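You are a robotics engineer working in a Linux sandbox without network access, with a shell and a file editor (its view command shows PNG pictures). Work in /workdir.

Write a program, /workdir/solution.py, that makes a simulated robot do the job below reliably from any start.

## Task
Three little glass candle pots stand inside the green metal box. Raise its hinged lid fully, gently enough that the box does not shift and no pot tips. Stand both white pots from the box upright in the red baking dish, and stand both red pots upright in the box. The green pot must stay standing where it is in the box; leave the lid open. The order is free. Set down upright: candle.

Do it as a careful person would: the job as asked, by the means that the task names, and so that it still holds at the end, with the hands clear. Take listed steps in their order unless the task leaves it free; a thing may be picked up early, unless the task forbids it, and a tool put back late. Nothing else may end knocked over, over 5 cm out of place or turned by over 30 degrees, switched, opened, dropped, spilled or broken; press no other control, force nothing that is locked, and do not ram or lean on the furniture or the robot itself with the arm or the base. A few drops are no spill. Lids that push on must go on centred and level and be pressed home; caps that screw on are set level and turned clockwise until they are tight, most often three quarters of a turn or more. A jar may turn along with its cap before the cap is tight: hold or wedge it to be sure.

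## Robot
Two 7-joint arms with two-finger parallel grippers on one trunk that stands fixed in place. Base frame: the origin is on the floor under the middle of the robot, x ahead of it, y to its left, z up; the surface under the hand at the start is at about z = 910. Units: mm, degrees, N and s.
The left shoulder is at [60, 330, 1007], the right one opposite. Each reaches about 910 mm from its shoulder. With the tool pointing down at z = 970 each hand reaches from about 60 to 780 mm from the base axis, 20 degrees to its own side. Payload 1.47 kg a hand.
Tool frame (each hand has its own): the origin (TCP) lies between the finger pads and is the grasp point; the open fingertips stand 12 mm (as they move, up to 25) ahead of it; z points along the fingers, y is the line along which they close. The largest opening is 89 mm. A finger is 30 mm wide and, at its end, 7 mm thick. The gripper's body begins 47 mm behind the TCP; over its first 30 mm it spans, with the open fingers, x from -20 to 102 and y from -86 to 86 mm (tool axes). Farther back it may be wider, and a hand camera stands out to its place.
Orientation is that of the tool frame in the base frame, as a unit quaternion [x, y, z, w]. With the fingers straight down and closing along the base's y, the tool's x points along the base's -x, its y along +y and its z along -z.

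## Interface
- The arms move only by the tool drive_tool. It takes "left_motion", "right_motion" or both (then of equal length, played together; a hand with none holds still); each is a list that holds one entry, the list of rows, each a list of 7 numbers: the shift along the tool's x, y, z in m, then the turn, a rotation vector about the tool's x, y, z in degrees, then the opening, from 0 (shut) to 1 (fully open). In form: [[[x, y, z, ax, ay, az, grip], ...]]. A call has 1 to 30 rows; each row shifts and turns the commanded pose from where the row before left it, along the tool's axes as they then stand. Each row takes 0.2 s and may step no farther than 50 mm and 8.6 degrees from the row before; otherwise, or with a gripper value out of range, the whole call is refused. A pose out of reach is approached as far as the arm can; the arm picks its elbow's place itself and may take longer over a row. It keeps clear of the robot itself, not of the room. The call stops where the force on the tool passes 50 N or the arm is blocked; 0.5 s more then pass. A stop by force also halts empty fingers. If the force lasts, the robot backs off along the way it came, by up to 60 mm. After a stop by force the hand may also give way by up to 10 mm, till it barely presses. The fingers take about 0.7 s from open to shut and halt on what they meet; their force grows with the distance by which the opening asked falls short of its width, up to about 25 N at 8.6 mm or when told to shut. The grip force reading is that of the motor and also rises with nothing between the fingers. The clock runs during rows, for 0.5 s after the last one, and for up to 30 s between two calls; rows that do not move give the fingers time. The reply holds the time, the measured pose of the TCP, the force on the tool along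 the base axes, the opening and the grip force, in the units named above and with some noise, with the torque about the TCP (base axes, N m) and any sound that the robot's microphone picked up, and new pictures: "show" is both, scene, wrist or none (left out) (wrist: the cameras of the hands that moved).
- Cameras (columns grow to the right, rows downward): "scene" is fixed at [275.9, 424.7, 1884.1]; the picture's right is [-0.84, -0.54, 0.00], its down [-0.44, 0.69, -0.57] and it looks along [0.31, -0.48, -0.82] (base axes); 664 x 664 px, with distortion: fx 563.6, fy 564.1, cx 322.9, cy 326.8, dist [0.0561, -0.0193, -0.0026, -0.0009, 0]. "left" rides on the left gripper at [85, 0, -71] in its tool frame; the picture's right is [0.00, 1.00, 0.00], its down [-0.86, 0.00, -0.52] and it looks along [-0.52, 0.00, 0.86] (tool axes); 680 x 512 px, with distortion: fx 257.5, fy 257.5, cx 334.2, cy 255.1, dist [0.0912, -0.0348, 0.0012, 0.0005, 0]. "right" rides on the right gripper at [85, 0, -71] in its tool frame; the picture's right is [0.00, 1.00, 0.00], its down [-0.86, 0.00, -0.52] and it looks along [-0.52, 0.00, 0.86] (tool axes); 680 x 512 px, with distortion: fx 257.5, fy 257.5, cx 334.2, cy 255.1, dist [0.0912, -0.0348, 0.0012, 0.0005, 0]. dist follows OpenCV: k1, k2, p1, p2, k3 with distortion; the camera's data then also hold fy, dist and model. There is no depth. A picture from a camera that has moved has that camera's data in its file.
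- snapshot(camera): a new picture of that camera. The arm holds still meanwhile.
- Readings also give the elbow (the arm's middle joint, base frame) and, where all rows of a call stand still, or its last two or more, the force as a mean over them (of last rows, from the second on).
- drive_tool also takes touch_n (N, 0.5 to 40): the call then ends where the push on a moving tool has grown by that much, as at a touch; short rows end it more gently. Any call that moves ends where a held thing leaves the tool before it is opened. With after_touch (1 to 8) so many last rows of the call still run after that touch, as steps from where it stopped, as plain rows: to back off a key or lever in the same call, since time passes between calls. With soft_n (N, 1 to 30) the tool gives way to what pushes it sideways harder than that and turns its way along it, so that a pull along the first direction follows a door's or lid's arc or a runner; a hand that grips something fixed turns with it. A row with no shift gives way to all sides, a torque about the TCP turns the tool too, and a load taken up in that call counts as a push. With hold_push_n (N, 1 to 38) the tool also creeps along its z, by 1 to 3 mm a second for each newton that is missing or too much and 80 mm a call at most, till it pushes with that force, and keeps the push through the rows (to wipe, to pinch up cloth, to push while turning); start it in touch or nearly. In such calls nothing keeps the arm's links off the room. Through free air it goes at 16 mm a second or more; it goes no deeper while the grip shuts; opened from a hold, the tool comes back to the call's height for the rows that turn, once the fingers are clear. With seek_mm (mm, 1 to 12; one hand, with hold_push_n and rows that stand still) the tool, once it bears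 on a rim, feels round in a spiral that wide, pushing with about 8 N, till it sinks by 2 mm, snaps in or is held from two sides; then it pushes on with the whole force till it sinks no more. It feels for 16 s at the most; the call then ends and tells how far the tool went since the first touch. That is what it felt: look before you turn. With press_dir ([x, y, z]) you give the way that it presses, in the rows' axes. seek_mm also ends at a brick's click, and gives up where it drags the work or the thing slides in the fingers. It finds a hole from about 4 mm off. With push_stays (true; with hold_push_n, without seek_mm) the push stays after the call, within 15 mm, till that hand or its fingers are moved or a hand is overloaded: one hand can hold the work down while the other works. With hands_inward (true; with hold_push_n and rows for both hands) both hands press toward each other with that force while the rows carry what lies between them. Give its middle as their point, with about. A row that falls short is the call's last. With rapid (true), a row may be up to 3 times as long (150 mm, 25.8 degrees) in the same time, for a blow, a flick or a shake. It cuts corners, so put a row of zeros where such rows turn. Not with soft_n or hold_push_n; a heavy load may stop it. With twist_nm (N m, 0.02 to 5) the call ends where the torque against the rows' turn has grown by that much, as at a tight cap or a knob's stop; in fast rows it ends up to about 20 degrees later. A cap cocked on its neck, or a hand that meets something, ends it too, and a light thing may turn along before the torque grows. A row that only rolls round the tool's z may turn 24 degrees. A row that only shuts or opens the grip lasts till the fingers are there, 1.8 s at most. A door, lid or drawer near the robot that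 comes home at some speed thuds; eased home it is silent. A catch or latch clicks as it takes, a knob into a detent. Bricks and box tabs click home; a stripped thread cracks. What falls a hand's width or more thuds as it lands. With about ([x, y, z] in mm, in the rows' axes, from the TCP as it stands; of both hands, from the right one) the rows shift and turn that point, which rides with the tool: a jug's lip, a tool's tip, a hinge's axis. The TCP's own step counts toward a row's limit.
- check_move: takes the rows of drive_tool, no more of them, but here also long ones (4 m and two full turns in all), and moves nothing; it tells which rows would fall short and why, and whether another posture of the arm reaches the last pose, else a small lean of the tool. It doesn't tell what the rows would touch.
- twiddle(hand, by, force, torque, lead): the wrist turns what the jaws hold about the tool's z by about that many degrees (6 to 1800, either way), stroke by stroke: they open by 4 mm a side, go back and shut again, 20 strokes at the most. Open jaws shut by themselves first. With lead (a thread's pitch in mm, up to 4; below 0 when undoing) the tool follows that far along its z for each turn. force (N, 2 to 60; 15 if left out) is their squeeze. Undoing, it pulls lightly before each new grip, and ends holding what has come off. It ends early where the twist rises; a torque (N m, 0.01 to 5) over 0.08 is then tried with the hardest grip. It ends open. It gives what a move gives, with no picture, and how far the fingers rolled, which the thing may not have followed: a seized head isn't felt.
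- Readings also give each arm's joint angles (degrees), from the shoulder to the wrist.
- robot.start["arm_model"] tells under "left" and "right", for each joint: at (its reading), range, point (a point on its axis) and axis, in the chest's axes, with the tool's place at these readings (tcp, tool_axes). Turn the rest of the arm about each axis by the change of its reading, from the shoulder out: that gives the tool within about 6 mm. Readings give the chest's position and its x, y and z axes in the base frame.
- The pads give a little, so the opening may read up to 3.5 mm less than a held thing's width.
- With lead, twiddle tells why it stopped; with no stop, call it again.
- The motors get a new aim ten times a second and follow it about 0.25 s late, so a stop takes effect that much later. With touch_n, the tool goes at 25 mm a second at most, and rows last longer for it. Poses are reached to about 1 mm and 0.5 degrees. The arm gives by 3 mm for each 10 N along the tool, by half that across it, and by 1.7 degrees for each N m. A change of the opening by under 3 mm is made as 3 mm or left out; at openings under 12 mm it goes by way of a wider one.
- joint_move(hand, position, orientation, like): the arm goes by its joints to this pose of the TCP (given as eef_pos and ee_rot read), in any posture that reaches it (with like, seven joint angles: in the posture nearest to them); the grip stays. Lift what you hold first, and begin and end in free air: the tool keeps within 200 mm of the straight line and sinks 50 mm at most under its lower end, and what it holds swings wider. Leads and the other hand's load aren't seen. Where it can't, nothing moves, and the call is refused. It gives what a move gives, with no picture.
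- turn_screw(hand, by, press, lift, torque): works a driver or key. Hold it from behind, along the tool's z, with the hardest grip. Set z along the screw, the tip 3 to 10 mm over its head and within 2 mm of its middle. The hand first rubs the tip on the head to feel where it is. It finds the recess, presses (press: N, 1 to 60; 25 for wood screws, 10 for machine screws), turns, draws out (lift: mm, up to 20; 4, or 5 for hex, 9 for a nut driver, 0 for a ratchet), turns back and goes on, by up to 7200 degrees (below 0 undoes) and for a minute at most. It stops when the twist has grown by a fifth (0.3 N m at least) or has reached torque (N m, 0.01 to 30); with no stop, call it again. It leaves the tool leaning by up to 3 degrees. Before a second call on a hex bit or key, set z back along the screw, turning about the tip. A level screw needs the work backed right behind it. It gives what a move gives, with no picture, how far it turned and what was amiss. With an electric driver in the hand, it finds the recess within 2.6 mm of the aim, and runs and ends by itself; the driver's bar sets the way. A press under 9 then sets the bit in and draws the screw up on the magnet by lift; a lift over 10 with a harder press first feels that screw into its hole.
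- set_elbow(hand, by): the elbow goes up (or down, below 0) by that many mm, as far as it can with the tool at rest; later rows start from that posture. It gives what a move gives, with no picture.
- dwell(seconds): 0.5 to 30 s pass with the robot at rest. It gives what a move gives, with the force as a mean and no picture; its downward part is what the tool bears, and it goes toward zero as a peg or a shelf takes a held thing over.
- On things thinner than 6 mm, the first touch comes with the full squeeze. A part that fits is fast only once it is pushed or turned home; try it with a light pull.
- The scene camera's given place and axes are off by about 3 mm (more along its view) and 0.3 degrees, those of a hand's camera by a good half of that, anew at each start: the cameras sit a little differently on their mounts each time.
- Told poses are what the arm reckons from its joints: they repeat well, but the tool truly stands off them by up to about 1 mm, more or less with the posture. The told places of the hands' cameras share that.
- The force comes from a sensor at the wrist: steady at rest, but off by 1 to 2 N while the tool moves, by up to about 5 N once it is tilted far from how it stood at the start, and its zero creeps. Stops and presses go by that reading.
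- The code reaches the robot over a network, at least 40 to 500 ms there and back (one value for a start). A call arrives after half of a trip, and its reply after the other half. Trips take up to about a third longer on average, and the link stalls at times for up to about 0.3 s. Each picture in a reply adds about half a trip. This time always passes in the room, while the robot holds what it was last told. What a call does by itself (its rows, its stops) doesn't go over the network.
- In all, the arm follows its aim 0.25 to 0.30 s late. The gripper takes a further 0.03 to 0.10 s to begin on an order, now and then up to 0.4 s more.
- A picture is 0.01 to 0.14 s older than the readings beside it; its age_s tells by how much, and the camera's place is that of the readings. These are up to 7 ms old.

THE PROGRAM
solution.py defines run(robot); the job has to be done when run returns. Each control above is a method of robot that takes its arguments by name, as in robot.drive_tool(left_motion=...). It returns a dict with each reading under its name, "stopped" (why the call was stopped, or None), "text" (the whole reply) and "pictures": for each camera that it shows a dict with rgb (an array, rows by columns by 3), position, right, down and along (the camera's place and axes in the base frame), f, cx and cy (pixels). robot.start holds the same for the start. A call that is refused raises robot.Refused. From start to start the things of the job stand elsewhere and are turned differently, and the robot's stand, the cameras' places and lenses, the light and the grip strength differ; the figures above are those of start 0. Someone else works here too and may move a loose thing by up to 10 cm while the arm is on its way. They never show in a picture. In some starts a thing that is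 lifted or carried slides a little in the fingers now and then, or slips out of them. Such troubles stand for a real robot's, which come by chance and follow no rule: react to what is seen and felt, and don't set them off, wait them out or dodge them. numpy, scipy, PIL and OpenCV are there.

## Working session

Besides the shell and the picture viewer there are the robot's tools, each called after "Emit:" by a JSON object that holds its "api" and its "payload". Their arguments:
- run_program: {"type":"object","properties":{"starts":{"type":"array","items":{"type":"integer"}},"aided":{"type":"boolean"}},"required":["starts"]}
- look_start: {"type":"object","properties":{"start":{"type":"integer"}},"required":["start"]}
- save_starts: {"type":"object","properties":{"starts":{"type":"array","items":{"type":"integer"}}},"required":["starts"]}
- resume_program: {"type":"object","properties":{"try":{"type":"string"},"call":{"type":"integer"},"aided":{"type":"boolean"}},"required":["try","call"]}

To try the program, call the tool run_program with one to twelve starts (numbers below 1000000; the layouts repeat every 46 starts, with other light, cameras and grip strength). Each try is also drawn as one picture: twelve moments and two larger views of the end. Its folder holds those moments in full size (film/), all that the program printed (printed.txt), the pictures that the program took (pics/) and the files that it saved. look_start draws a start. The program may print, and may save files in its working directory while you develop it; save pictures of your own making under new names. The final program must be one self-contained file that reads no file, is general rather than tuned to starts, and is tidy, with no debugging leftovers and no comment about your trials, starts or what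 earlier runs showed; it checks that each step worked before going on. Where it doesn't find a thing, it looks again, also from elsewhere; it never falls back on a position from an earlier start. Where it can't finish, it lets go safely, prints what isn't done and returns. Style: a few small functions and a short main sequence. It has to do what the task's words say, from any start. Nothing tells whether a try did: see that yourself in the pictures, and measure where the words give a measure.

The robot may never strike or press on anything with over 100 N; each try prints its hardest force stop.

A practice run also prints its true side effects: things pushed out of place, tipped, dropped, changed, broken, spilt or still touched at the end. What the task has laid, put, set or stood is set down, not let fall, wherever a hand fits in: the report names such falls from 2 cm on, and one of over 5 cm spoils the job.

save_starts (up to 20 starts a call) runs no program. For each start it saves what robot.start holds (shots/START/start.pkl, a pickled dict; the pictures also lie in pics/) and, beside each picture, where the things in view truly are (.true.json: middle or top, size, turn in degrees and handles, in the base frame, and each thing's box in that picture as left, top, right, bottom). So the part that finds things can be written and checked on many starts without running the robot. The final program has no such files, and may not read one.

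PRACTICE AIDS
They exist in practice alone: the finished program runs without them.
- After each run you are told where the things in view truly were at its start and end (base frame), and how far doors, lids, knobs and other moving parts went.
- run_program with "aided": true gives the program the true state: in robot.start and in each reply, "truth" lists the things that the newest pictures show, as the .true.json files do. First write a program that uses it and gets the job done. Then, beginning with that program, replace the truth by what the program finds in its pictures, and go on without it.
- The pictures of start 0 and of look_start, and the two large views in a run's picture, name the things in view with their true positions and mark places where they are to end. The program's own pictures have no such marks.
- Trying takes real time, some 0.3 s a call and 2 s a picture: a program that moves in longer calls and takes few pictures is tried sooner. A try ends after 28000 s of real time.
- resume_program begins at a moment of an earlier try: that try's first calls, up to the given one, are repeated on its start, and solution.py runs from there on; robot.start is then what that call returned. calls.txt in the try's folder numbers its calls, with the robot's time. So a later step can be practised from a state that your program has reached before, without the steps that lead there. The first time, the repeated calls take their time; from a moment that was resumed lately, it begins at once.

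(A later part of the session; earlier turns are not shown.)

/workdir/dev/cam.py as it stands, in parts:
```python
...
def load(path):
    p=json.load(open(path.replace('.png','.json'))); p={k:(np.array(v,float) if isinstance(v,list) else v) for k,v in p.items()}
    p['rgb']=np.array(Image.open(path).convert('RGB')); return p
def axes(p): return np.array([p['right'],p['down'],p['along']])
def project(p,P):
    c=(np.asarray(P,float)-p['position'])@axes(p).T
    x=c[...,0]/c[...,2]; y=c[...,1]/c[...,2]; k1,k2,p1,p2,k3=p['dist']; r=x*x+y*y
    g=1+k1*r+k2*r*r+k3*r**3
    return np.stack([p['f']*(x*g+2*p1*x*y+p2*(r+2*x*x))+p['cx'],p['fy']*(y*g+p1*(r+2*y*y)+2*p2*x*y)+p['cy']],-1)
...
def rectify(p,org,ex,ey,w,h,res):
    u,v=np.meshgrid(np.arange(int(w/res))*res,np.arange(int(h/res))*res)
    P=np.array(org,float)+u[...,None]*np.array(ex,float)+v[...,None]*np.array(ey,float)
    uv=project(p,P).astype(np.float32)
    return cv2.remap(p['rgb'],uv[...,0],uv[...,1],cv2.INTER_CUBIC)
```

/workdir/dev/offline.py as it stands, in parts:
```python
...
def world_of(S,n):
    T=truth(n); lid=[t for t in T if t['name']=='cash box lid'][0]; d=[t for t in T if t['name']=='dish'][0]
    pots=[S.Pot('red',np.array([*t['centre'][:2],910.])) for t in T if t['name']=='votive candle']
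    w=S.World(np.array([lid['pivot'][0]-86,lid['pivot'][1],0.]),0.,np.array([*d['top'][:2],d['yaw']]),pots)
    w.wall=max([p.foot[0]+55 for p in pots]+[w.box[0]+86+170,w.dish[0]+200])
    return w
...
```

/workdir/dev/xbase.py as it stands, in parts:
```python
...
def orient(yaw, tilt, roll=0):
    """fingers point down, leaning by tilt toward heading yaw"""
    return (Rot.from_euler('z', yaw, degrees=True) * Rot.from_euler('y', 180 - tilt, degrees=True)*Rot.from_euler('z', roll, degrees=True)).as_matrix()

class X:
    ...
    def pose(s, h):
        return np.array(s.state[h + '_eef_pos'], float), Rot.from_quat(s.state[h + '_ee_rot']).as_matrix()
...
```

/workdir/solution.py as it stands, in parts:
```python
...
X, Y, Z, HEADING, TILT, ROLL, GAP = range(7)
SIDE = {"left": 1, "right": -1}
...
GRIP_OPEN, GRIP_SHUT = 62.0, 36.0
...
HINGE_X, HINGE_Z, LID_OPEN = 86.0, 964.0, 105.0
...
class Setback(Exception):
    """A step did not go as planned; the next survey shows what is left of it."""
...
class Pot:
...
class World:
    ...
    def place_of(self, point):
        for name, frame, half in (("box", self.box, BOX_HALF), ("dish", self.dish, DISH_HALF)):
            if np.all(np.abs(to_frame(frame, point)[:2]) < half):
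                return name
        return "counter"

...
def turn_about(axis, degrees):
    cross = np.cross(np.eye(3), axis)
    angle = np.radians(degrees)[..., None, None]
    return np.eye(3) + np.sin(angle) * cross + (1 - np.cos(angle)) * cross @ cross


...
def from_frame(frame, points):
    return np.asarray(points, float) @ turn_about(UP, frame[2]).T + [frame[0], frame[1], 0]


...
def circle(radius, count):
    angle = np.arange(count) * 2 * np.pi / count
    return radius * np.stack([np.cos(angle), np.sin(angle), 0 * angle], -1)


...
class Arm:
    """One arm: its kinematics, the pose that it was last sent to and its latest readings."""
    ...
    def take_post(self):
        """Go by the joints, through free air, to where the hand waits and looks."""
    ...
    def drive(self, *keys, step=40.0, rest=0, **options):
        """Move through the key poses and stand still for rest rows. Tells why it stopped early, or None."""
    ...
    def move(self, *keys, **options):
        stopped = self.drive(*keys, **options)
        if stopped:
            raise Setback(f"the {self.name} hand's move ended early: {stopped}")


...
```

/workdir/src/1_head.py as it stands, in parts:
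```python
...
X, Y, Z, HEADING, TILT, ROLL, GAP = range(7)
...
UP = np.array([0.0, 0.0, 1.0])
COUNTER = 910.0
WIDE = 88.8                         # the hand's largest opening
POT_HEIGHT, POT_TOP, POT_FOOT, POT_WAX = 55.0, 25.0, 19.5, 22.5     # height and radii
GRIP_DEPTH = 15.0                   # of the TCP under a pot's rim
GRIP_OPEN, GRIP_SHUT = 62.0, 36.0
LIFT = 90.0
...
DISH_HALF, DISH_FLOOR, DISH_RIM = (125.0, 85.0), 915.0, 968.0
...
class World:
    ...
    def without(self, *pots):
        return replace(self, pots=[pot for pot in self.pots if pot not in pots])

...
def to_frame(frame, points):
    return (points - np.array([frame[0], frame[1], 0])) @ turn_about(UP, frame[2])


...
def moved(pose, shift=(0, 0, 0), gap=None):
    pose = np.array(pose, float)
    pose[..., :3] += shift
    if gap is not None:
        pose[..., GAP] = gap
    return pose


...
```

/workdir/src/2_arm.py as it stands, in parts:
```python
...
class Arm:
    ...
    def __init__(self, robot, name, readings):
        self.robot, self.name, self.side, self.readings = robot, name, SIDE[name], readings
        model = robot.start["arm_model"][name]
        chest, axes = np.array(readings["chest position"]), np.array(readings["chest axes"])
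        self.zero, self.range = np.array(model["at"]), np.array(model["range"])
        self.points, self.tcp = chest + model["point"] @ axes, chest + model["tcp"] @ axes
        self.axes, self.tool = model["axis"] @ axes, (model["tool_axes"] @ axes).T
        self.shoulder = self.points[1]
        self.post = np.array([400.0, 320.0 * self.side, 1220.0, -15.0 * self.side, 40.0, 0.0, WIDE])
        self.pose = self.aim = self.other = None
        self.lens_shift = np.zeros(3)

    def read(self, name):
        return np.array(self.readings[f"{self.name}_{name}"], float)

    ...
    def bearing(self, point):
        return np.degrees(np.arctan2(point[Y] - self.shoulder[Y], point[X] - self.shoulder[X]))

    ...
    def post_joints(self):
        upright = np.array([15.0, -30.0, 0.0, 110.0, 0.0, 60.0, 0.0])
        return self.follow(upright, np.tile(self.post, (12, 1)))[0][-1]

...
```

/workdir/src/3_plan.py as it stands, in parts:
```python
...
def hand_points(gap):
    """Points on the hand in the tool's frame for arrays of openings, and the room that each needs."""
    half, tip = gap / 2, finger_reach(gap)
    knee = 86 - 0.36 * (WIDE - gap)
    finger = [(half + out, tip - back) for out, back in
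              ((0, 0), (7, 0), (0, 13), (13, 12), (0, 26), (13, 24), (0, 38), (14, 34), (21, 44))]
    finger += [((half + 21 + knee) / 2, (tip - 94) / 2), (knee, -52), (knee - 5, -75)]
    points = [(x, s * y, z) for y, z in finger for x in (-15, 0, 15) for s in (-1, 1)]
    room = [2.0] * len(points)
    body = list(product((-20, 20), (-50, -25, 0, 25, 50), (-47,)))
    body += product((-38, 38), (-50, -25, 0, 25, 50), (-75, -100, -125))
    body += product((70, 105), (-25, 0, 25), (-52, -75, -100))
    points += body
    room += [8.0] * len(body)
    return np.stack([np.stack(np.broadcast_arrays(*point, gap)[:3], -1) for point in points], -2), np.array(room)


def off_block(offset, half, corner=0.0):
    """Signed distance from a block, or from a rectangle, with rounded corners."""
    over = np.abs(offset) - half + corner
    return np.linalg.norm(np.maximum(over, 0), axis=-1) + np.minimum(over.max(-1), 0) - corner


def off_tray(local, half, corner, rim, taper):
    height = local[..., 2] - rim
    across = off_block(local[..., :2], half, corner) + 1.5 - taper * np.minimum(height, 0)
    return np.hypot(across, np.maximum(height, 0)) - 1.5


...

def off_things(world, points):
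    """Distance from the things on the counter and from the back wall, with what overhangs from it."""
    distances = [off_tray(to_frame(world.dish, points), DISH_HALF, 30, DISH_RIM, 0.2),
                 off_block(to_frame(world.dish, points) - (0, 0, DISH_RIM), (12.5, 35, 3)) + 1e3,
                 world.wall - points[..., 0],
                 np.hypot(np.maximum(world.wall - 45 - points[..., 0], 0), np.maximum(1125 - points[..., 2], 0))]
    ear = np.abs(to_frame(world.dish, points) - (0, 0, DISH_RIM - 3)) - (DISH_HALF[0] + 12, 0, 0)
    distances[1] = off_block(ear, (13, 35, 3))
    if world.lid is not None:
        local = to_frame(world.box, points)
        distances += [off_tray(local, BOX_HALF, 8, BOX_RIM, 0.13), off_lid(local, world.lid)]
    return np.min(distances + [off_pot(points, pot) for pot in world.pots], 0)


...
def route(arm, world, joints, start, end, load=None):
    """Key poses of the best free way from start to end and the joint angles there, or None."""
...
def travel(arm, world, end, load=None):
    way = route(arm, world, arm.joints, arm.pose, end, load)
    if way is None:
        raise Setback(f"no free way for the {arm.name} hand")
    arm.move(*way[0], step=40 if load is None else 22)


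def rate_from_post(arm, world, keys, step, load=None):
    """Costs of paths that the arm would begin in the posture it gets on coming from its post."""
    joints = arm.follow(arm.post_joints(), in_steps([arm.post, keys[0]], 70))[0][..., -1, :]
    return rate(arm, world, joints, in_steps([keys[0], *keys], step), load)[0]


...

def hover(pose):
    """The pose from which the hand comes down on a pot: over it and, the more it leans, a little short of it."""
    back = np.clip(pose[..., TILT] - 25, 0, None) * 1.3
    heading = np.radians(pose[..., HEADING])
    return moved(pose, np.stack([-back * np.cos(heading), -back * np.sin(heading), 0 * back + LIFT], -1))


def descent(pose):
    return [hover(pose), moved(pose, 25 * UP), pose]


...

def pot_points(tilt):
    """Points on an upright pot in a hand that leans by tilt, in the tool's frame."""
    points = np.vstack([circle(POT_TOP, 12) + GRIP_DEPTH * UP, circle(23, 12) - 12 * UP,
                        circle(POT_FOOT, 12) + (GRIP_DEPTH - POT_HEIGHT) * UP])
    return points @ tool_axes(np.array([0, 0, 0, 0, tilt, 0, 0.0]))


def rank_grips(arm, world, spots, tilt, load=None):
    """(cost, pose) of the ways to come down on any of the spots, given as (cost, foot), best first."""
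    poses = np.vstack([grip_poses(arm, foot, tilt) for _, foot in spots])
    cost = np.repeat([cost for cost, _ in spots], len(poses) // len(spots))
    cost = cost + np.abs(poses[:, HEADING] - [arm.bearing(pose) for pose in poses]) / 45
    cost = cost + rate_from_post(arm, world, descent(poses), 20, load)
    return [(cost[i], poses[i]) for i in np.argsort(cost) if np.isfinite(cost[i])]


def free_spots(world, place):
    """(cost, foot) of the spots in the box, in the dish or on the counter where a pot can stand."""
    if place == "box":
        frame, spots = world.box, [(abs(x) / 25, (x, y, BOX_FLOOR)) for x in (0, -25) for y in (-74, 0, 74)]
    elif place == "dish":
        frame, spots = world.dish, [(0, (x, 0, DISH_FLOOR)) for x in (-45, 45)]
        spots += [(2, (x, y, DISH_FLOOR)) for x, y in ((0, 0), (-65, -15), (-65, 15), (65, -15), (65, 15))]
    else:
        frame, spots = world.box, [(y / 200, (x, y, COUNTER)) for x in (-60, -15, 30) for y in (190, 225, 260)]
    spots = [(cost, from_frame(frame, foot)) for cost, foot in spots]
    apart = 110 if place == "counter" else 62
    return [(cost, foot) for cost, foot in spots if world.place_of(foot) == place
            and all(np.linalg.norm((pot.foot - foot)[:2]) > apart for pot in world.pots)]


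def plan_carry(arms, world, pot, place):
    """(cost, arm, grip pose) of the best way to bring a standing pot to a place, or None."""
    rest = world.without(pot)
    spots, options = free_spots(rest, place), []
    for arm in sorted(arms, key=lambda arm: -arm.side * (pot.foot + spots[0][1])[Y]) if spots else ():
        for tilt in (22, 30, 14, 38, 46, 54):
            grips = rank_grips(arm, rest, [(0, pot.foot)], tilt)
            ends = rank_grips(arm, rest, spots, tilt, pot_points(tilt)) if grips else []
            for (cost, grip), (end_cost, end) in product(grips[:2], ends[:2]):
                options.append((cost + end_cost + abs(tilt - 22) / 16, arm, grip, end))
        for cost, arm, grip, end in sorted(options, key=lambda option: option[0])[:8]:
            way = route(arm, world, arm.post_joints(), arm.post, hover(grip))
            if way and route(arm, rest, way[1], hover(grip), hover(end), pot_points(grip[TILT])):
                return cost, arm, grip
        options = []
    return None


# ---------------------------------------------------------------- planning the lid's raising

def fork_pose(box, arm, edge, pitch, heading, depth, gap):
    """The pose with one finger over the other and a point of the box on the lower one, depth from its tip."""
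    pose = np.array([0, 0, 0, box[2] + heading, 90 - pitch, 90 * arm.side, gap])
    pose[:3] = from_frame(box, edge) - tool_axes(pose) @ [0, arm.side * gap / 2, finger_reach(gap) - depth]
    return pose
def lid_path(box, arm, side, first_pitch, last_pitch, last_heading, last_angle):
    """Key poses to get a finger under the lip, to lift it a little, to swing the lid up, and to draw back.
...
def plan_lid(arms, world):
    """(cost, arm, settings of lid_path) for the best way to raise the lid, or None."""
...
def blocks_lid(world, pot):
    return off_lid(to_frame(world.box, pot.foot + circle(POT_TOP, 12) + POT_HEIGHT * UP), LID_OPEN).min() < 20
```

```bash
cd /workdir; ls runs/008_start0/pics | grep png | tr '\n' ' '; cat > dev/t1.py <<'E'
import sys,glob; sys.path.insert(0,'dev')
from cam import *
from xbase import orient
R='runs/008_start0/pics/'
f=sorted(glob.glob(R+'*right.png'))[-2:]
out=[]
for fn,(p0,hd,ax) in zip(f,[((520,150,1080),0,0),((520,150,1080),-90,1)]):
    p=load(fn);T=orient(hd,0,-180)
    im=rectify(p,np.array(p0)+T[:,ax]*-130+T[:,2]*-220+(T[:,0]*85 if ax==1 else 0),T[:,ax],T[:,2],272,260,0.4)
    im=(255*(im/255.)**0.6).astype(np.uint8)
    for k in range(0,261,20):
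        cv2.line(im,(int((k+10)/.4),0),(int((k+10)/.4),650),(255,0,255),1) if k%40==0 else 0
        cv2.line(im,(0,int(k/.4)),(680,int(k/.4)),(255,0,255),1) if k%40==20 else 0
        cv2.putText(im,str(k-120),(int((k+10)/.4),12),0,.4,(255,255,0));cv2.putText(im,str(k-220),(0,int(k/.4)),0,.4,(255,255,0))
    out.append(im); print(T.T@(p['position']-p0))
top=np.hstack(out)
g=[load(x)['rgb'] for x in [sorted(glob.glob(R+'*left.png'))[1],sorted(glob.glob(R+'*right.png'))[1]]]
Image.fromarray(np.vstack([top[:,:1360],np.hstack(g)[:,:top.shape[1]]])).save('pics/m.png')
E
python3 dev/t1.py
```

```text
000_left.png 000_right.png 000_scene.png 006_left.png 007_right.png 011_right.png 013_right.png [  19.   360.4 -141.1]
[ 360.4  -18.8 -141.3]
```

View /workdir/pics/m.png

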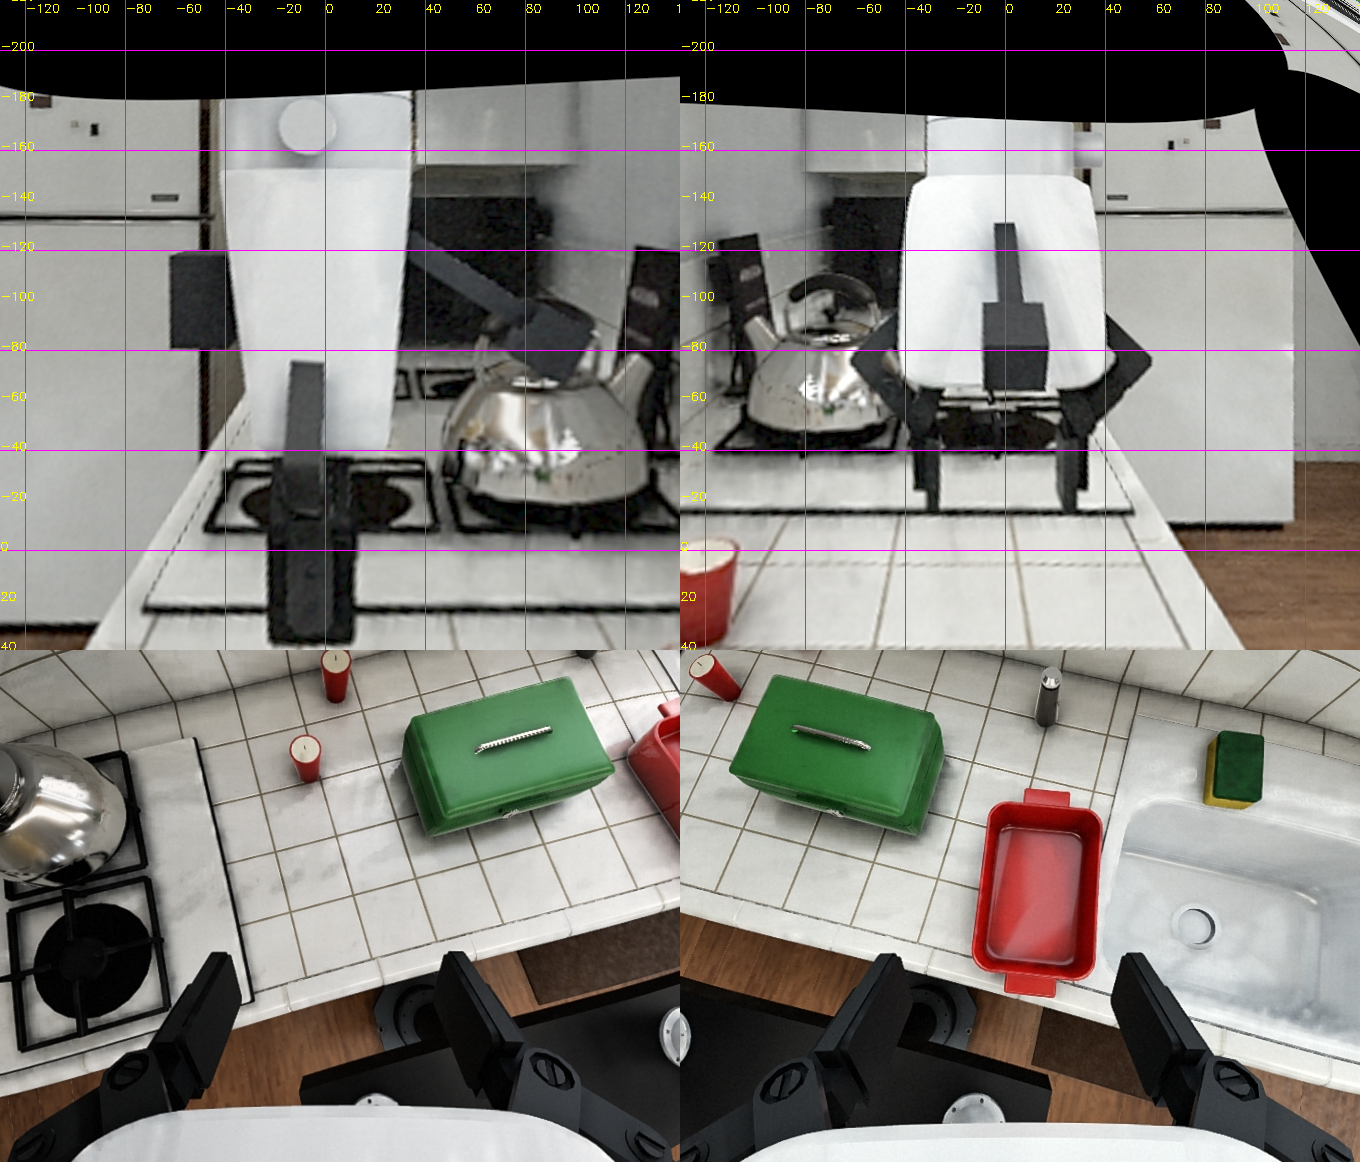

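```bash
cd /workdir; python3 - <<'E'
import re
s=open('src/3_plan.py').read()
a=s.index('    body = list(product((-20, 20)'); b=s.index('    points += body')
s=s[:a]+'''    body = list(product((-25, 25), (-50, -25, 0, 25, 50), (-47,)))
    body += product((-32, 32), (-52, -26, 0, 26, 52), (-68, -100, -130))
    body += product((-58,), (-28, 0, 28), (-80, -100, -120))
    body += [(x, y, z) for x, z in ((97, -66), (110, -88), (76, -77), (55, -100), (-45, -80)) for y in (-14, 14)]
'''+s[b:]
a=s.index('def off_things'); b=s.index('    if world.lid is not None')
s=s[:a]+'''def off_things(world, points):
    """Distance from the things on the counter and from the back wall, with its sill and blinds."""
    local = to_frame(world.dish, points)
    ear = np.abs(local - (0, 0, DISH_RIM - 3)) - (DISH_HALF[0] + 12, 0, 0)
    distances = [off_tray(local, DISH_HALF, 30, DISH_RIM, 0.2), off_block(ear, (13, 35, 3))]
    for proud, height in ((0, COUNTER), (20, 1128), (52, 1165)):
        distances.append(np.hypot(np.maximum(world.wall - proud - points[..., X], 0),
                                  np.maximum(height - points[..., Z], 0)))
'''+s[b:]
a=s.index('def hover(pose)'); b=s.index('def pot_points')
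s=s[:a]+'''def descents(arm, foot, tilt):
    """Ways to come down on a standing pot, each as three poses: hovering, just over the grip, at the grip."""
    place = foot + (POT_HEIGHT - GRIP_DEPTH) * UP
    grips = np.array([[*place, arm.bearing(foot) + turn, tilt, 0, GRIP_OPEN] for turn in range(-90, 91, 10)])
    return np.vstack([np.stack([moved(grips, (-short, 0, LIFT)), moved(grips, 25 * UP), grips], 1)
                      for short in (0, 45)])


'''+s[b:]
a=s.index('def rank_grips'); b=s.index('def free_spots')
s=s[:a]+'''def rank_descents(arm, world, spots, tilt, load=None):
    """(cost, descent) for any of the spots, which are given as (cost, foot), best first."""
    ways = np.vstack([descents(arm, foot, tilt) for _, foot in spots])
    cost = np.repeat([cost for cost, _ in spots], len(ways) // len(spots))
    cost = cost + [abs(grip[HEADING] - arm.bearing(grip)) / 45 + (grip[X] - over[X]) / 60 for over, _, grip in ways]
    cost = cost + rate_from_post(arm, world, list(np.swapaxes(ways, 0, 1)), 20, load)
    return [(cost[i], ways[i]) for i in np.argsort(cost) if np.isfinite(cost[i])]


'''+s[b:]
a=s.index('def plan_carry'); b=s.index('# ---------------------------------------------------------------- planning the lid')
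s=s[:a]+'''def plan_carry(arms, world, pot, place):
    """(cost, arm, descent) of the best way to take up a standing pot for a place, or None."""
    rest = world.without(pot)
    spots, plans = free_spots(rest, place), []
    for arm in sorted(arms, key=lambda arm: -arm.side * (pot.foot + spots[0][1])[Y]) if spots else ():
        options = []
        for tilt in (22, 30, 14, 38, 46, 54):
            if options and min(option[0] for option in options) < 3.5:
                break
            takes = rank_descents(arm, rest, [(0, pot.foot)], tilt)
            puts = rank_descents(arm, rest, spots, tilt, pot_points(tilt)) if takes else []
            options += [(take[0] + put[0] + abs(tilt - 22) / 16, take[1], put[1])
                        for take, put in product(takes[:2], puts[:3])]
        for cost, take, put in sorted(options, key=lambda option: option[0])[:10]:
            way = route(arm, world, arm.post_joints(), arm.post, take[0])
            if way and route(arm, rest, way[1], take[0], put[0], pot_points(take[0, TILT])):
                plans.append((cost, arm, take))
                break
        if plans and plans[0][0] < 6:
            break
    return min(plans, key=lambda plan: plan[0], default=None)


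'''+s[b:]
open('src/3_plan.py','w').write(s)
s=open('src/2_arm.py').read()
s=s.replace("[400.0, 320.0 * self.side, 1220.0, -15.0 * self.side, 40.0, 0.0, WIDE]","[440.0, 320.0 * self.side, 1230.0, -12.0 * self.side, 47.0, 0.0, WIDE]")
open('src/2_arm.py','w').write(s)
s=open('dev/offline.py').read()
s=s.replace("    w.wall=max([p.foot[0]+55 for p in pots]+[w.box[0]+86+170,w.dish[0]+200])","    w.wall=WALLS[n]")
s+='''
import os
WALLS=json.load(open('/workdir/dev/walls.json')) if os.path.exists('/workdir/dev/walls.json') else None
'''
open('dev/offline.py','w').write(s)
E
cat > dev/t1.py <<'E'
import sys,glob,json; sys.path.insert(0,'dev')
from cam import *
W=[]
for s in range(40):
    o=[]
    for c in ('left','right'):
        p=load(f'shots/{s}/pics/000_{c}.png')
        im=rectify(p,[200,p['position'][1]-250,910],[0,1,0],[1,0,0],500,900,2).astype(float)
        g=np.median(im.mean(2),1); sat=np.median((im[...,0]-im[...,2])/(im.sum(2)+1),1)
        d=np.convolve(g,[1,1,0,-1,-1],'same')
        e=200+2*(20+np.argmax(d[20:130]))
        lo=(e+560-200)//2
        line=np.convolve(g,[1,1,-1,-2,-1,1,1],'same')
        o+=[e,200+2*(lo+np.argmax(line[lo:lo+30]))]
    print(s,[int(v) for v in o],end='; '); W.append(float(min(o[1],o[3])))
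json.dump(W,open('dev/walls.json','w'))
E
python3 dev/t1.py
```

```text
0 [260, 832, 338, 920]; 1 [286, 858, 438, 1016]; 2 [322, 894, 436, 1020]; 3 [290, 866, 288, 868]; 4 [278, 882, 372, 966]; 5 [336, 928, 338, 936]; 6 [338, 924, 286, 864]; 7 [338, 934, 288, 870]; 8 [284, 868, 370, 968]; 9 [386, 984, 340, 922]; 10 [368, 972, 370, 966]; 11 [372, 976, 376, 984]; 12 [388, 982, 340, 918]; 13 [384, 972, 388, 994]; 14 [312, 874, 386, 966]; 15 [386, 968, 386, 964]; 16 [370, 968, 438, 1028]; 17 [252, 814, 266, 838]; 18 [242, 854, 286, 870]; 19 [268, 862, 292, 872]; 20 [314, 900, 436, 1044]; 21 [294, 912, 336, 922]; 22 [388, 964, 388, 966]; 23 [264, 848, 340, 916]; 24 [260, 824, 342, 926]; 25 [320, 892, 348, 966]; 26 [254, 816, 388, 948]; 27 [336, 930, 288, 862]; 28 [256, 818, 336, 916]; 29 [288, 874, 290, 866]; 30 [250, 866, 290, 870]; 31 [338, 920, 388, 968]; 32 [288, 902, 340, 918]; 33 [252, 812, 270, 842]; 34 [296, 906, 386, 1004]; 35 [374, 980, 370, 966]; 36 [390, 980, 262, 840]; 37 [248, 814, 386, 1002]; 38 [388, 1006, 386, 964]; 39 [338, 914, 446, 1064]; 
```

```bash
cd /workdir; cat > src/4_vision.py <<'E'

# ---------------------------------------------------------------- pictures

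class View:
    """A picture with its camera, and maps of how red, green and pale it is."""

    def __init__(self, picture, shift=(0, 0, 0)):
        self.axes = np.array([picture["right"], picture["down"], picture["along"]], float)
        self.eye = np.array(picture["position"], float) + np.asarray(shift) @ self.axes
        self.focal = np.array([picture["f"], picture.get("fy", picture["f"])])
        self.middle = np.array([picture["cx"], picture["cy"]])
        self.dist = np.array(picture.get("dist", np.zeros(5)), float)
        self.rgb = cv2.GaussianBlur(np.asarray(picture["rgb"], np.float32), (0, 0), 0.6)
        self.size = np.array(self.rgb.shape[1::-1])
        self.pale = self.rgb.min(-1)

    def project(self, points):
        local = (points - self.eye) @ self.axes.T
        x, y = np.moveaxis(local[..., :2] / np.maximum(local[..., 2:], 1), -1, 0)
        k1, k2, p1, p2, k3 = self.dist
        r = np.minimum(x * x + y * y, 3)
        gain = 1 + r * (k1 + r * (k2 + r * k3))
        return self.middle + self.focal * np.stack([x * gain + 2 * p1 * x * y + p2 * (r + 2 * x * x),
                                                    y * gain + 2 * p2 * x * y + p1 * (r + 2 * y * y)], -1)

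    def sample(self, image, pixels):
        """The image's values at the pixels, nan outside it."""
        pixels = pixels.reshape(pixels.shape[0], -1, 2).astype(np.float32)
        return cv2.remap(image, pixels, None, cv2.INTER_LINEAR, borderValue=np.nan)


def find_wall(views):
    """The back wall's x, from the counter's front edge, where the dark floor ends."""
    x = np.arange(200.0, 700.0, 2.0)
    strips = []
    for view in views:
        grid = np.stack(np.broadcast_arrays(x[:, None], view.eye[Y] + np.arange(-350, 350, 5), COUNTER), -1)
        strips.append(np.nan_to_num(view.sample(view.pale, view.project(grid))))
    level = np.percentile(np.hstack(strips), 70, axis=1)
    return x[np.cumsum(level - 0.6 * np.median(level[x > 500])).argmin()] + 590

E
cat > src/6_steps.py <<'E'

# ---------------------------------------------------------------- the steps

def go_home(arm, world):
    """Back to the post, and into the posture that the plans start from."""
    if not np.allclose(arm.pose, arm.post):
        travel(arm, world, arm.post)
        if np.abs(arm.joints - arm.post_joints()).max() > 15:
            arm.take_post()


def raise_lid(arm, world, settings):
    """Lift the lid by its lip with one finger and ease it over to its stop."""
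    travel(arm, world, np.array([world.box[0] - 60, world.box[1], 1090, 0, 31, 0, WIDE]))
    world = look_at_box(arm, world)
    approach, lift, swing, leave = lid_path(world.box, arm, *settings)
    travel(arm, world, approach[0])
    arm.move(approach[1], step=20, rest=3)
    check_box(arm, world)
    unloaded = arm.read("ft_force")[2]
    try:
        arm.move(approach[2], step=4, touch_n=2.5)
        arm.move(*lift, step=3, rest=3)
        if arm.read("ft_force")[2] > unloaded - 0.6:
            raise Setback("the lid did not come up with the finger")
    except Setback:
        arm.move(moved(arm.pose, (0, 0, min(0, approach[2][Z] - arm.pose[Z]))), approach[1], step=4)
        raise
    arm.move(*swing, step=6, rest=2)
    arm.move(leave[0], step=4, rest=4)
    arm.move(leave[1], step=15)


def holds_pot(arm):
    return arm.pose[GAP] < 40 < arm.read("finger_gap") < 54


def take_up(arm, world, pot, descent):
    travel(arm, world, descent[0])
    arm.move(descent[0], rest=2)
    seen = look_at_pot(arm, world, pot)
    if seen is None or np.linalg.norm(seen.foot - pot.foot) > 12:
        raise Setback(f"the {pot.colour} pot is not where it was")
    over, near, grip = moved(descent, seen.foot - pot.foot)
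    arm.move(over, near, grip, step=6, touch_n=6)
    arm.move(moved(grip, gap=GRIP_SHUT), step=6, rest=3)
    if not holds_pot(arm):
        raise Setback(f"the fingers missed the {pot.colour} pot")
    arm.move(moved(near, gap=GRIP_SHUT), moved(over, gap=GRIP_SHUT), step=10, rest=2)


def set_down(arm, world, place):
    """Carry the held pot over a free spot, lower it until it stands, and let go."""
    tilt = arm.pose[TILT]
    load = pot_points(tilt)
    for _ in range(3):
        puts = rank_descents(arm, world, free_spots(world, place), tilt, load)
        ways = (moved(way, gap=GRIP_SHUT) for _, way in puts[:10])
        way = next((way for way in ways if route(arm, world, arm.joints, arm.pose, way[0], load)), None)
        if way is None:
            raise Setback(f"no free spot for the pot in the {place}")
        travel(arm, world, way[0], load)
        arm.move(way[0], rest=2)
        world, shift = look_at_place(arm, world, place, way[2])
        if np.linalg.norm(shift) < 10:
            break
    over, near, stand = moved(way, shift)
    if not holds_pot(arm):
        raise Setback("the pot slipped out of the fingers")
    arm.move(over, near, step=10, rest=2)
    touched = arm.drive(moved(stand, -6 * UP), step=2, touch_n=3)
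    arm.move(moved(arm.pose, gap=GRIP_OPEN), step=6, rest=2)
    arm.move(moved(near, gap=GRIP_OPEN), moved(over, gap=GRIP_OPEN), step=12)


def carry(arm, world, pot, descent, place):
    take_up(arm, world, pot, descent)
    set_down(arm, world.without(pot), place)


GOAL = {"white": "dish", "red": "box"}


def due(world):
    return [pot for pot in world.pots
            if pot.colour in GOAL and not (pot.upright and world.place_of(pot.foot) == GOAL[pot.colour])]


def next_step(arms, world):
    """The function and the arguments of the step to take now."""
    pots = sorted(due(world), key=lambda pot: (pot.colour != "white", -pot.foot[X]))
    if world.lid < LID_OPEN:
        lid = plan_lid(arms, world)
        for pot in pots:
            direct = plan_carry(arms, replace(world, lid=LID_OPEN), pot, "box")
            in_front = (lid is None or lid[0] > 6) and pot.foot[X] < world.box[0] and abs(pot.foot[Y] - world.box[1]) < 110
            if in_front or blocks_lid(world, pot) or direct is None:
                aside = plan_carry(arms, world, pot, "counter")
                if aside:
                    return carry, (aside[1], world, pot, aside[2], "counter")
        if lid is None:
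            raise Setback("no way to raise the lid")
        return raise_lid, (lid[1], world, lid[2])
    for pot in pots:
        for place in (GOAL[pot.colour], "counter"):
            plan = plan_carry(arms, world, pot, place)
            if plan:
                return carry, (plan[1], world, pot, plan[2], place)
    raise Setback("no way to move the pots that are left")


def run(robot):
    readings = dict(robot.start)
    arms = [Arm(robot, name, readings) for name in SIDE]
    arms[0].other, arms[1].other = arms[1], arms[0]
    for arm in arms:
        arm.take_post()
    for _ in range(12):
        world = survey(arms)
        if world.lid == LID_OPEN and not due(world):
            return
        step, arguments = next_step(arms, world)
        try:
            step(*arguments)
        except Setback as setback:
            print(setback)
            arm = arguments[0]
            arm.drive(moved(arm.pose, gap=max(arm.pose[GAP], GRIP_OPEN)), rest=2)
            arm.drive(moved(arm.pose, (0, 0, max(0, 1050 - arm.pose[Z]))), step=10)
        after = replace(world, lid=LID_OPEN) if step is raise_lid else world.without(arguments[2])
        go_home(arguments[0], after)
E
cat > dev/log_hook.py <<'E'


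# ======== development logging
import pickle as _pk, re as _re, time as _time
np.set_printoptions(precision=1, suppress=True, linewidth=200)
class _Logged:
    def __init__(s, robot):
        s._r = robot; s.start = robot.start; s.Refused = robot.Refused; s.n = 0; s.truth = robot.start.get('truth'); s.last = dict(robot.start); s.k=0
    def __getattr__(s, name):
        f = getattr(s._r, name)
        def call(**kw):
            import sys
            r = f(**kw); s.k+=1
            s.last.update(r); s.truth = r.get('truth', s.truth)
            fr = sys._getframe(1); names=[]
            while fr and fr.f_code.co_name not in ('run',): names.append(fr.f_code.co_name); fr=fr.f_back
            tag='/'.join(n for n in names[::-1] if n not in ('drive','move','<listcomp>','<genexpr>'))
            if name in ('drive_tool','joint_move'):
                h = kw.get('hand') or ('left' if 'left_motion' in kw else 'right')
                extra = {k: v for k, v in r.items() if not _re.match(r'(left|right)(_| joints allow)|chest|truth|pictures|text|time|stopped', k)}
                lid = [(t['now'], t['pivot'][:2]) for t in (s.truth or []) if t['name']=='cash box lid'] if 'lid' in tag else ''
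                print(f"#{s.k} {r['time']:.0f}s {tag} {h[0]} {np.array(r[h+'_eef_pos'])} F{r[h+'_ft_force']} g{r[h+'_finger_gap']}/{r[h+'_gripper_force']:.0f} q{np.array(r[h+'_joint angles']).round().astype(int)}", r['stopped'] or '', extra or '', lid)
            for c, p in (r.get('pictures') or {}).items():
                s.n += 1
                _pk.dump(dict(cam=c, pic={k:v for k,v in p.items() if k!='rgb'}, png=cv2.imencode('.png',p['rgb'])[1], truth=r.get('truth'), tag=tag, call=s.k,
                              readings={k: v for k, v in s.last.items() if k not in ('pictures','truth','text','arm_model')}), open(f'look{s.n:03d}.pkl', 'wb'))
            return r
        return call
_run = run
_next = next_step
def next_step(arms, world):
    t=_time.process_time()
    print('WORLD box', world.box, 'lid', world.lid, 'dish', world.dish, 'wall', world.wall, [(p.colour, p.foot.round(1).tolist(), '' if p.upright else p.axis.round(2)) for p in world.pots])
    step, a = _next(arms, world)
    print('STEP', step.__name__, a[0].name, [(x.colour, x.foot) if isinstance(x, Pot) else x[2] if isinstance(x,np.ndarray) else x for x in a[2:]], f'{_time.process_time()-t:.1f}s')
    return step, a
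def run(robot):
    _run(_Logged(robot))
    print('END')
E
cat > dev/aid_hook.py <<'E'


# ======== true state in place of perception
def _snap(arm, cam=None):
    r = arm.robot.snapshot(camera=cam or arm.name)
    return r['truth'], View(r['pictures'][cam or arm.name])
def _pots(T, views, world):
    out=[]
    for t in T:
        if t['name']!='votive candle': continue
        foot=np.array([*t['centre'][:2], t['foot_top_z'][0]],float)
        if any(np.linalg.norm(foot-p.foot)<10 for p in out): continue
        if t['tilt']>10: print('TILTED',t)
        col=None
        if world.place_of(foot)=='box' and abs(foot[1]-world.box[1])<20: col='green'
        else:
            v=[view.rgb[tuple(np.clip(view.project(foot+circle(23.8,24)+54*UP).round().astype(int),0,view.size-1).T[::-1])] for view in views]
            red=max(np.mean((c[:,0]-c[:,1])/(c[:,0]+c[:,1]+1)) for c in v)
            col='white' if world.place_of(foot)=='dish' else 'red' if red>0.12 else 'white'
        out.append(Pot(col,foot))
    return out
def _frames(T, world):
    for t in T:
        if t['name']=='cash box lid':
            yaw=np.degrees(np.arctan2(-t['axis'][0],t['axis'][1]))
            world.box=np.r_[(np.array(t['pivot'])-turn_about(UP,yaw)@[86,0,0])[:2],yaw]; world.lid=105. if t['now']>100 else 0.
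        if t['name']=='dish': world.dish=np.array([*t['top'][:2],t['yaw']])
    return world
def survey(arms):
    looks=[_snap(a) for a in arms]; T=sum([l[0] for l in looks],[]); views=[l[1] for l in looks]
    w=_frames(T,World(None,0,None,[],find_wall(views)))
    w.pots=[p for p in _pots(T,views,w) if w.lid or w.place_of(p.foot)!='box']
    return w
def look_at_box(arm, world):
    arm.move(arm.pose,rest=2)
    return _frames(_snap(arm)[0],replace(world))
def check_box(arm, world):
    _snap(arm)
def look_at_pot(arm, world, pot):
    T,v=_snap(arm)
    return min(_pots(T,[v],world),key=lambda p:np.linalg.norm(p.foot-pot.foot),default=None)
def look_at_place(arm, world, place, pose):
    T,v=_snap(arm); new=_frames(T,replace(world))
    print('HELD',[(np.array(t['centre'])-arm.read('eef_pos'),t['tilt']) for t in T if t['name']=='votive candle' and t['centre'][2]>970])
    a,b=(world.dish,new.dish) if place=='dish' else (world.box,new.box)
    return new, from_frame(b,to_frame(a,pose[:3]))-pose[:3]
E
cat src/*.py dev/aid_hook.py dev/log_hook.py > solution.py
```

```text
(no output)
```

Emit:
{"api": "run_program", "payload": {"starts": [2], "aided": true}}

```text
start 2: the program crashed; ended at 104 s after 48 calls; force stops 0; side effects: none; picture: runs/009_start2/film.png
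truly, at the start (base frame, mm): cash box lid middle [602.0, 0.0, 986.0], turned to -0.0 degrees (shut 0.0, open 105.0); dish top [542.0, -316.0, 915.0], turned 157.0 degrees; votive candle middle [787.0, 146.0, 937.0], turned -14.0 degrees; votive candle middle [588.0, 374.0, 937.0], turned -13.0 degrees; baking dish middle [542.0, -316.0, 939.0], turned 157.0 degrees; cash box middle [604.0, 0.0, 936.0], turned -90.0 degrees
truly, at the end (base frame, mm): cash box lid middle [614.0, -1.0, 986.0], turned to -0.0 degrees (shut 0.0, open 105.0); dish top [542.0, -316.0, 915.0], turned 157.0 degrees; votive candle middle [787.0, 146.0, 937.0], turned -14.0 degrees; votive candle middle [588.0, 374.0, 937.0], turned -13.0 degrees; baking dish middle [542.0, -316.0, 939.0], turned 157.0 degrees
truly, parts that move: cash box lid turns from 0 (shut) to 105 (open) degrees: -0 at the start, -0 to -0 on the way, -0 at the end; pull-out bread board slides from 0 (shut) to 300 (open) mm: 0 at the start, 0 to 0 on the way, 0 at the end; utensil drawer slides from 0 (shut) to 390 (open) mm: 0 at the start, 0 to 0 on the way, 0 at the end
 25.1 1051.6] F[0.5, -0.8, -0.1] g80.0/0 q[  7 -11  33 130 -65  30   1]   
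#32 72s go_home/travel l [ 439.5  320.2 1231.2] F[0.2, -0.8, -0.1] g89.0/0 q[ 17 -50 -12 134  -5  49  -6]   
WORLD box [612.   0.  -0.] lid 0.0 dish [ 542. -316.  157.] wall 800.0 [('red', [787.0, 146.0, 910.0], ''), ('white', [588.0, 374.0, 910.0], '')]
STEP raise_lid left [(-27, 35, 40, np.float64(-0.0), 90)] 3.2s
#35 79s raise_lid/travel l [ 549.7   -0.7 1091. ] F[-0.1, -0.3, -0.1] g89.0/0 q[ 10   4  31 102 -28  53  53]   [(-0.0, [698.0, 0.0])]
#36 80s raise_lid/look_at_box l [ 549.6   -0.3 1091.1] F[0.3, -0.5, -0.1] g89.0/0 q[ 10   4  31 102 -27  53  53]   [(-0.0, [698.0, 0.0])]
#38 84s raise_lid/travel l [ 515.6  -27.4 1084.7] F[0.3, -0.6, 0.0] g80.0/0 q[ 13  -4  34 119 -63  40  -1]   [(-0.0, [698.0, 0.0])]
#39 86s raise_lid l [ 515.1  -27.5 1014.7] F[0.2, -0.5, -0.1] g80.0/0 q[ 13   2  35 123 -76  39  13]   [(-0.0, [698.0, 0.0])]
#41 88s raise_lid l [536.1 -27.  999.5] F[0.2, -0.7, -0.1] g80.0/0 q[ 12   6  34 120 -80  39  16]   [(-0.0, [698.0, 0.0])]
#42 93s raise_lid l [ 542.   -27.8 1041.1] F[0.3, -0.8, 0.2] g80.0/0 q[ 12   3  34 117 -69  39   4]   [(-0.0, [701.0, 0.0])]
#43 97s raise_lid l [ 515.3  -27.9 1014.9] F[0.5, -0.5, -0.2] g80.0/0 q[ 13   2  34 123 -76  39  13]   [(-0.0, [702.0, 0.0])]
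the lid did not come up with the finger
#44 98s  l [ 515.5  -27.7 1014.7] F[0.5, -0.7, 0.0] g80.0/0 q[ 13   2  34 123 -76  39  13]   
#45 100s  l [ 515.4  -27.5 1052.5] F[0.4, -0.6, -0.1] g80.0/0 q[ 13  -2  34 121 -68  39   5]   
#46 104s go_home/travel l [ 439.6  320.  1232.3] F[0.2, -0.9, 0.3] g89.0/0 q[ 20 -50 -14 133  -8  49  -3]   
WORLD box [616.   -0.9   0.6] lid 0.0 dish [ 542. -316.  157.] wall 798.0 [('red', [787.0, 146.0, 910.0], ''), ('white', [588.0, 374.0, 910.0], '')]
Traceback (most recent call last):
  File "solution.py", line 723, in run
    _run(_Logged(robot))
    ~~~~^^^^^^^^^^^^^^^^
  File "solution.py", line 630, in run
    step, arguments = next_step(arms, world)
                      ~~~~~~~~~^^^^^^^^^^^^^
  File "solution.py", line 719, in next_step
    step, a = _next(arms, world)
              ~~~~~^^^^^^^^^^^^^
  File "solution.py", line 610, in next_step
    raise Setback("no way to raise the lid")
<run_path>.Setback: no way to raise the lid
```

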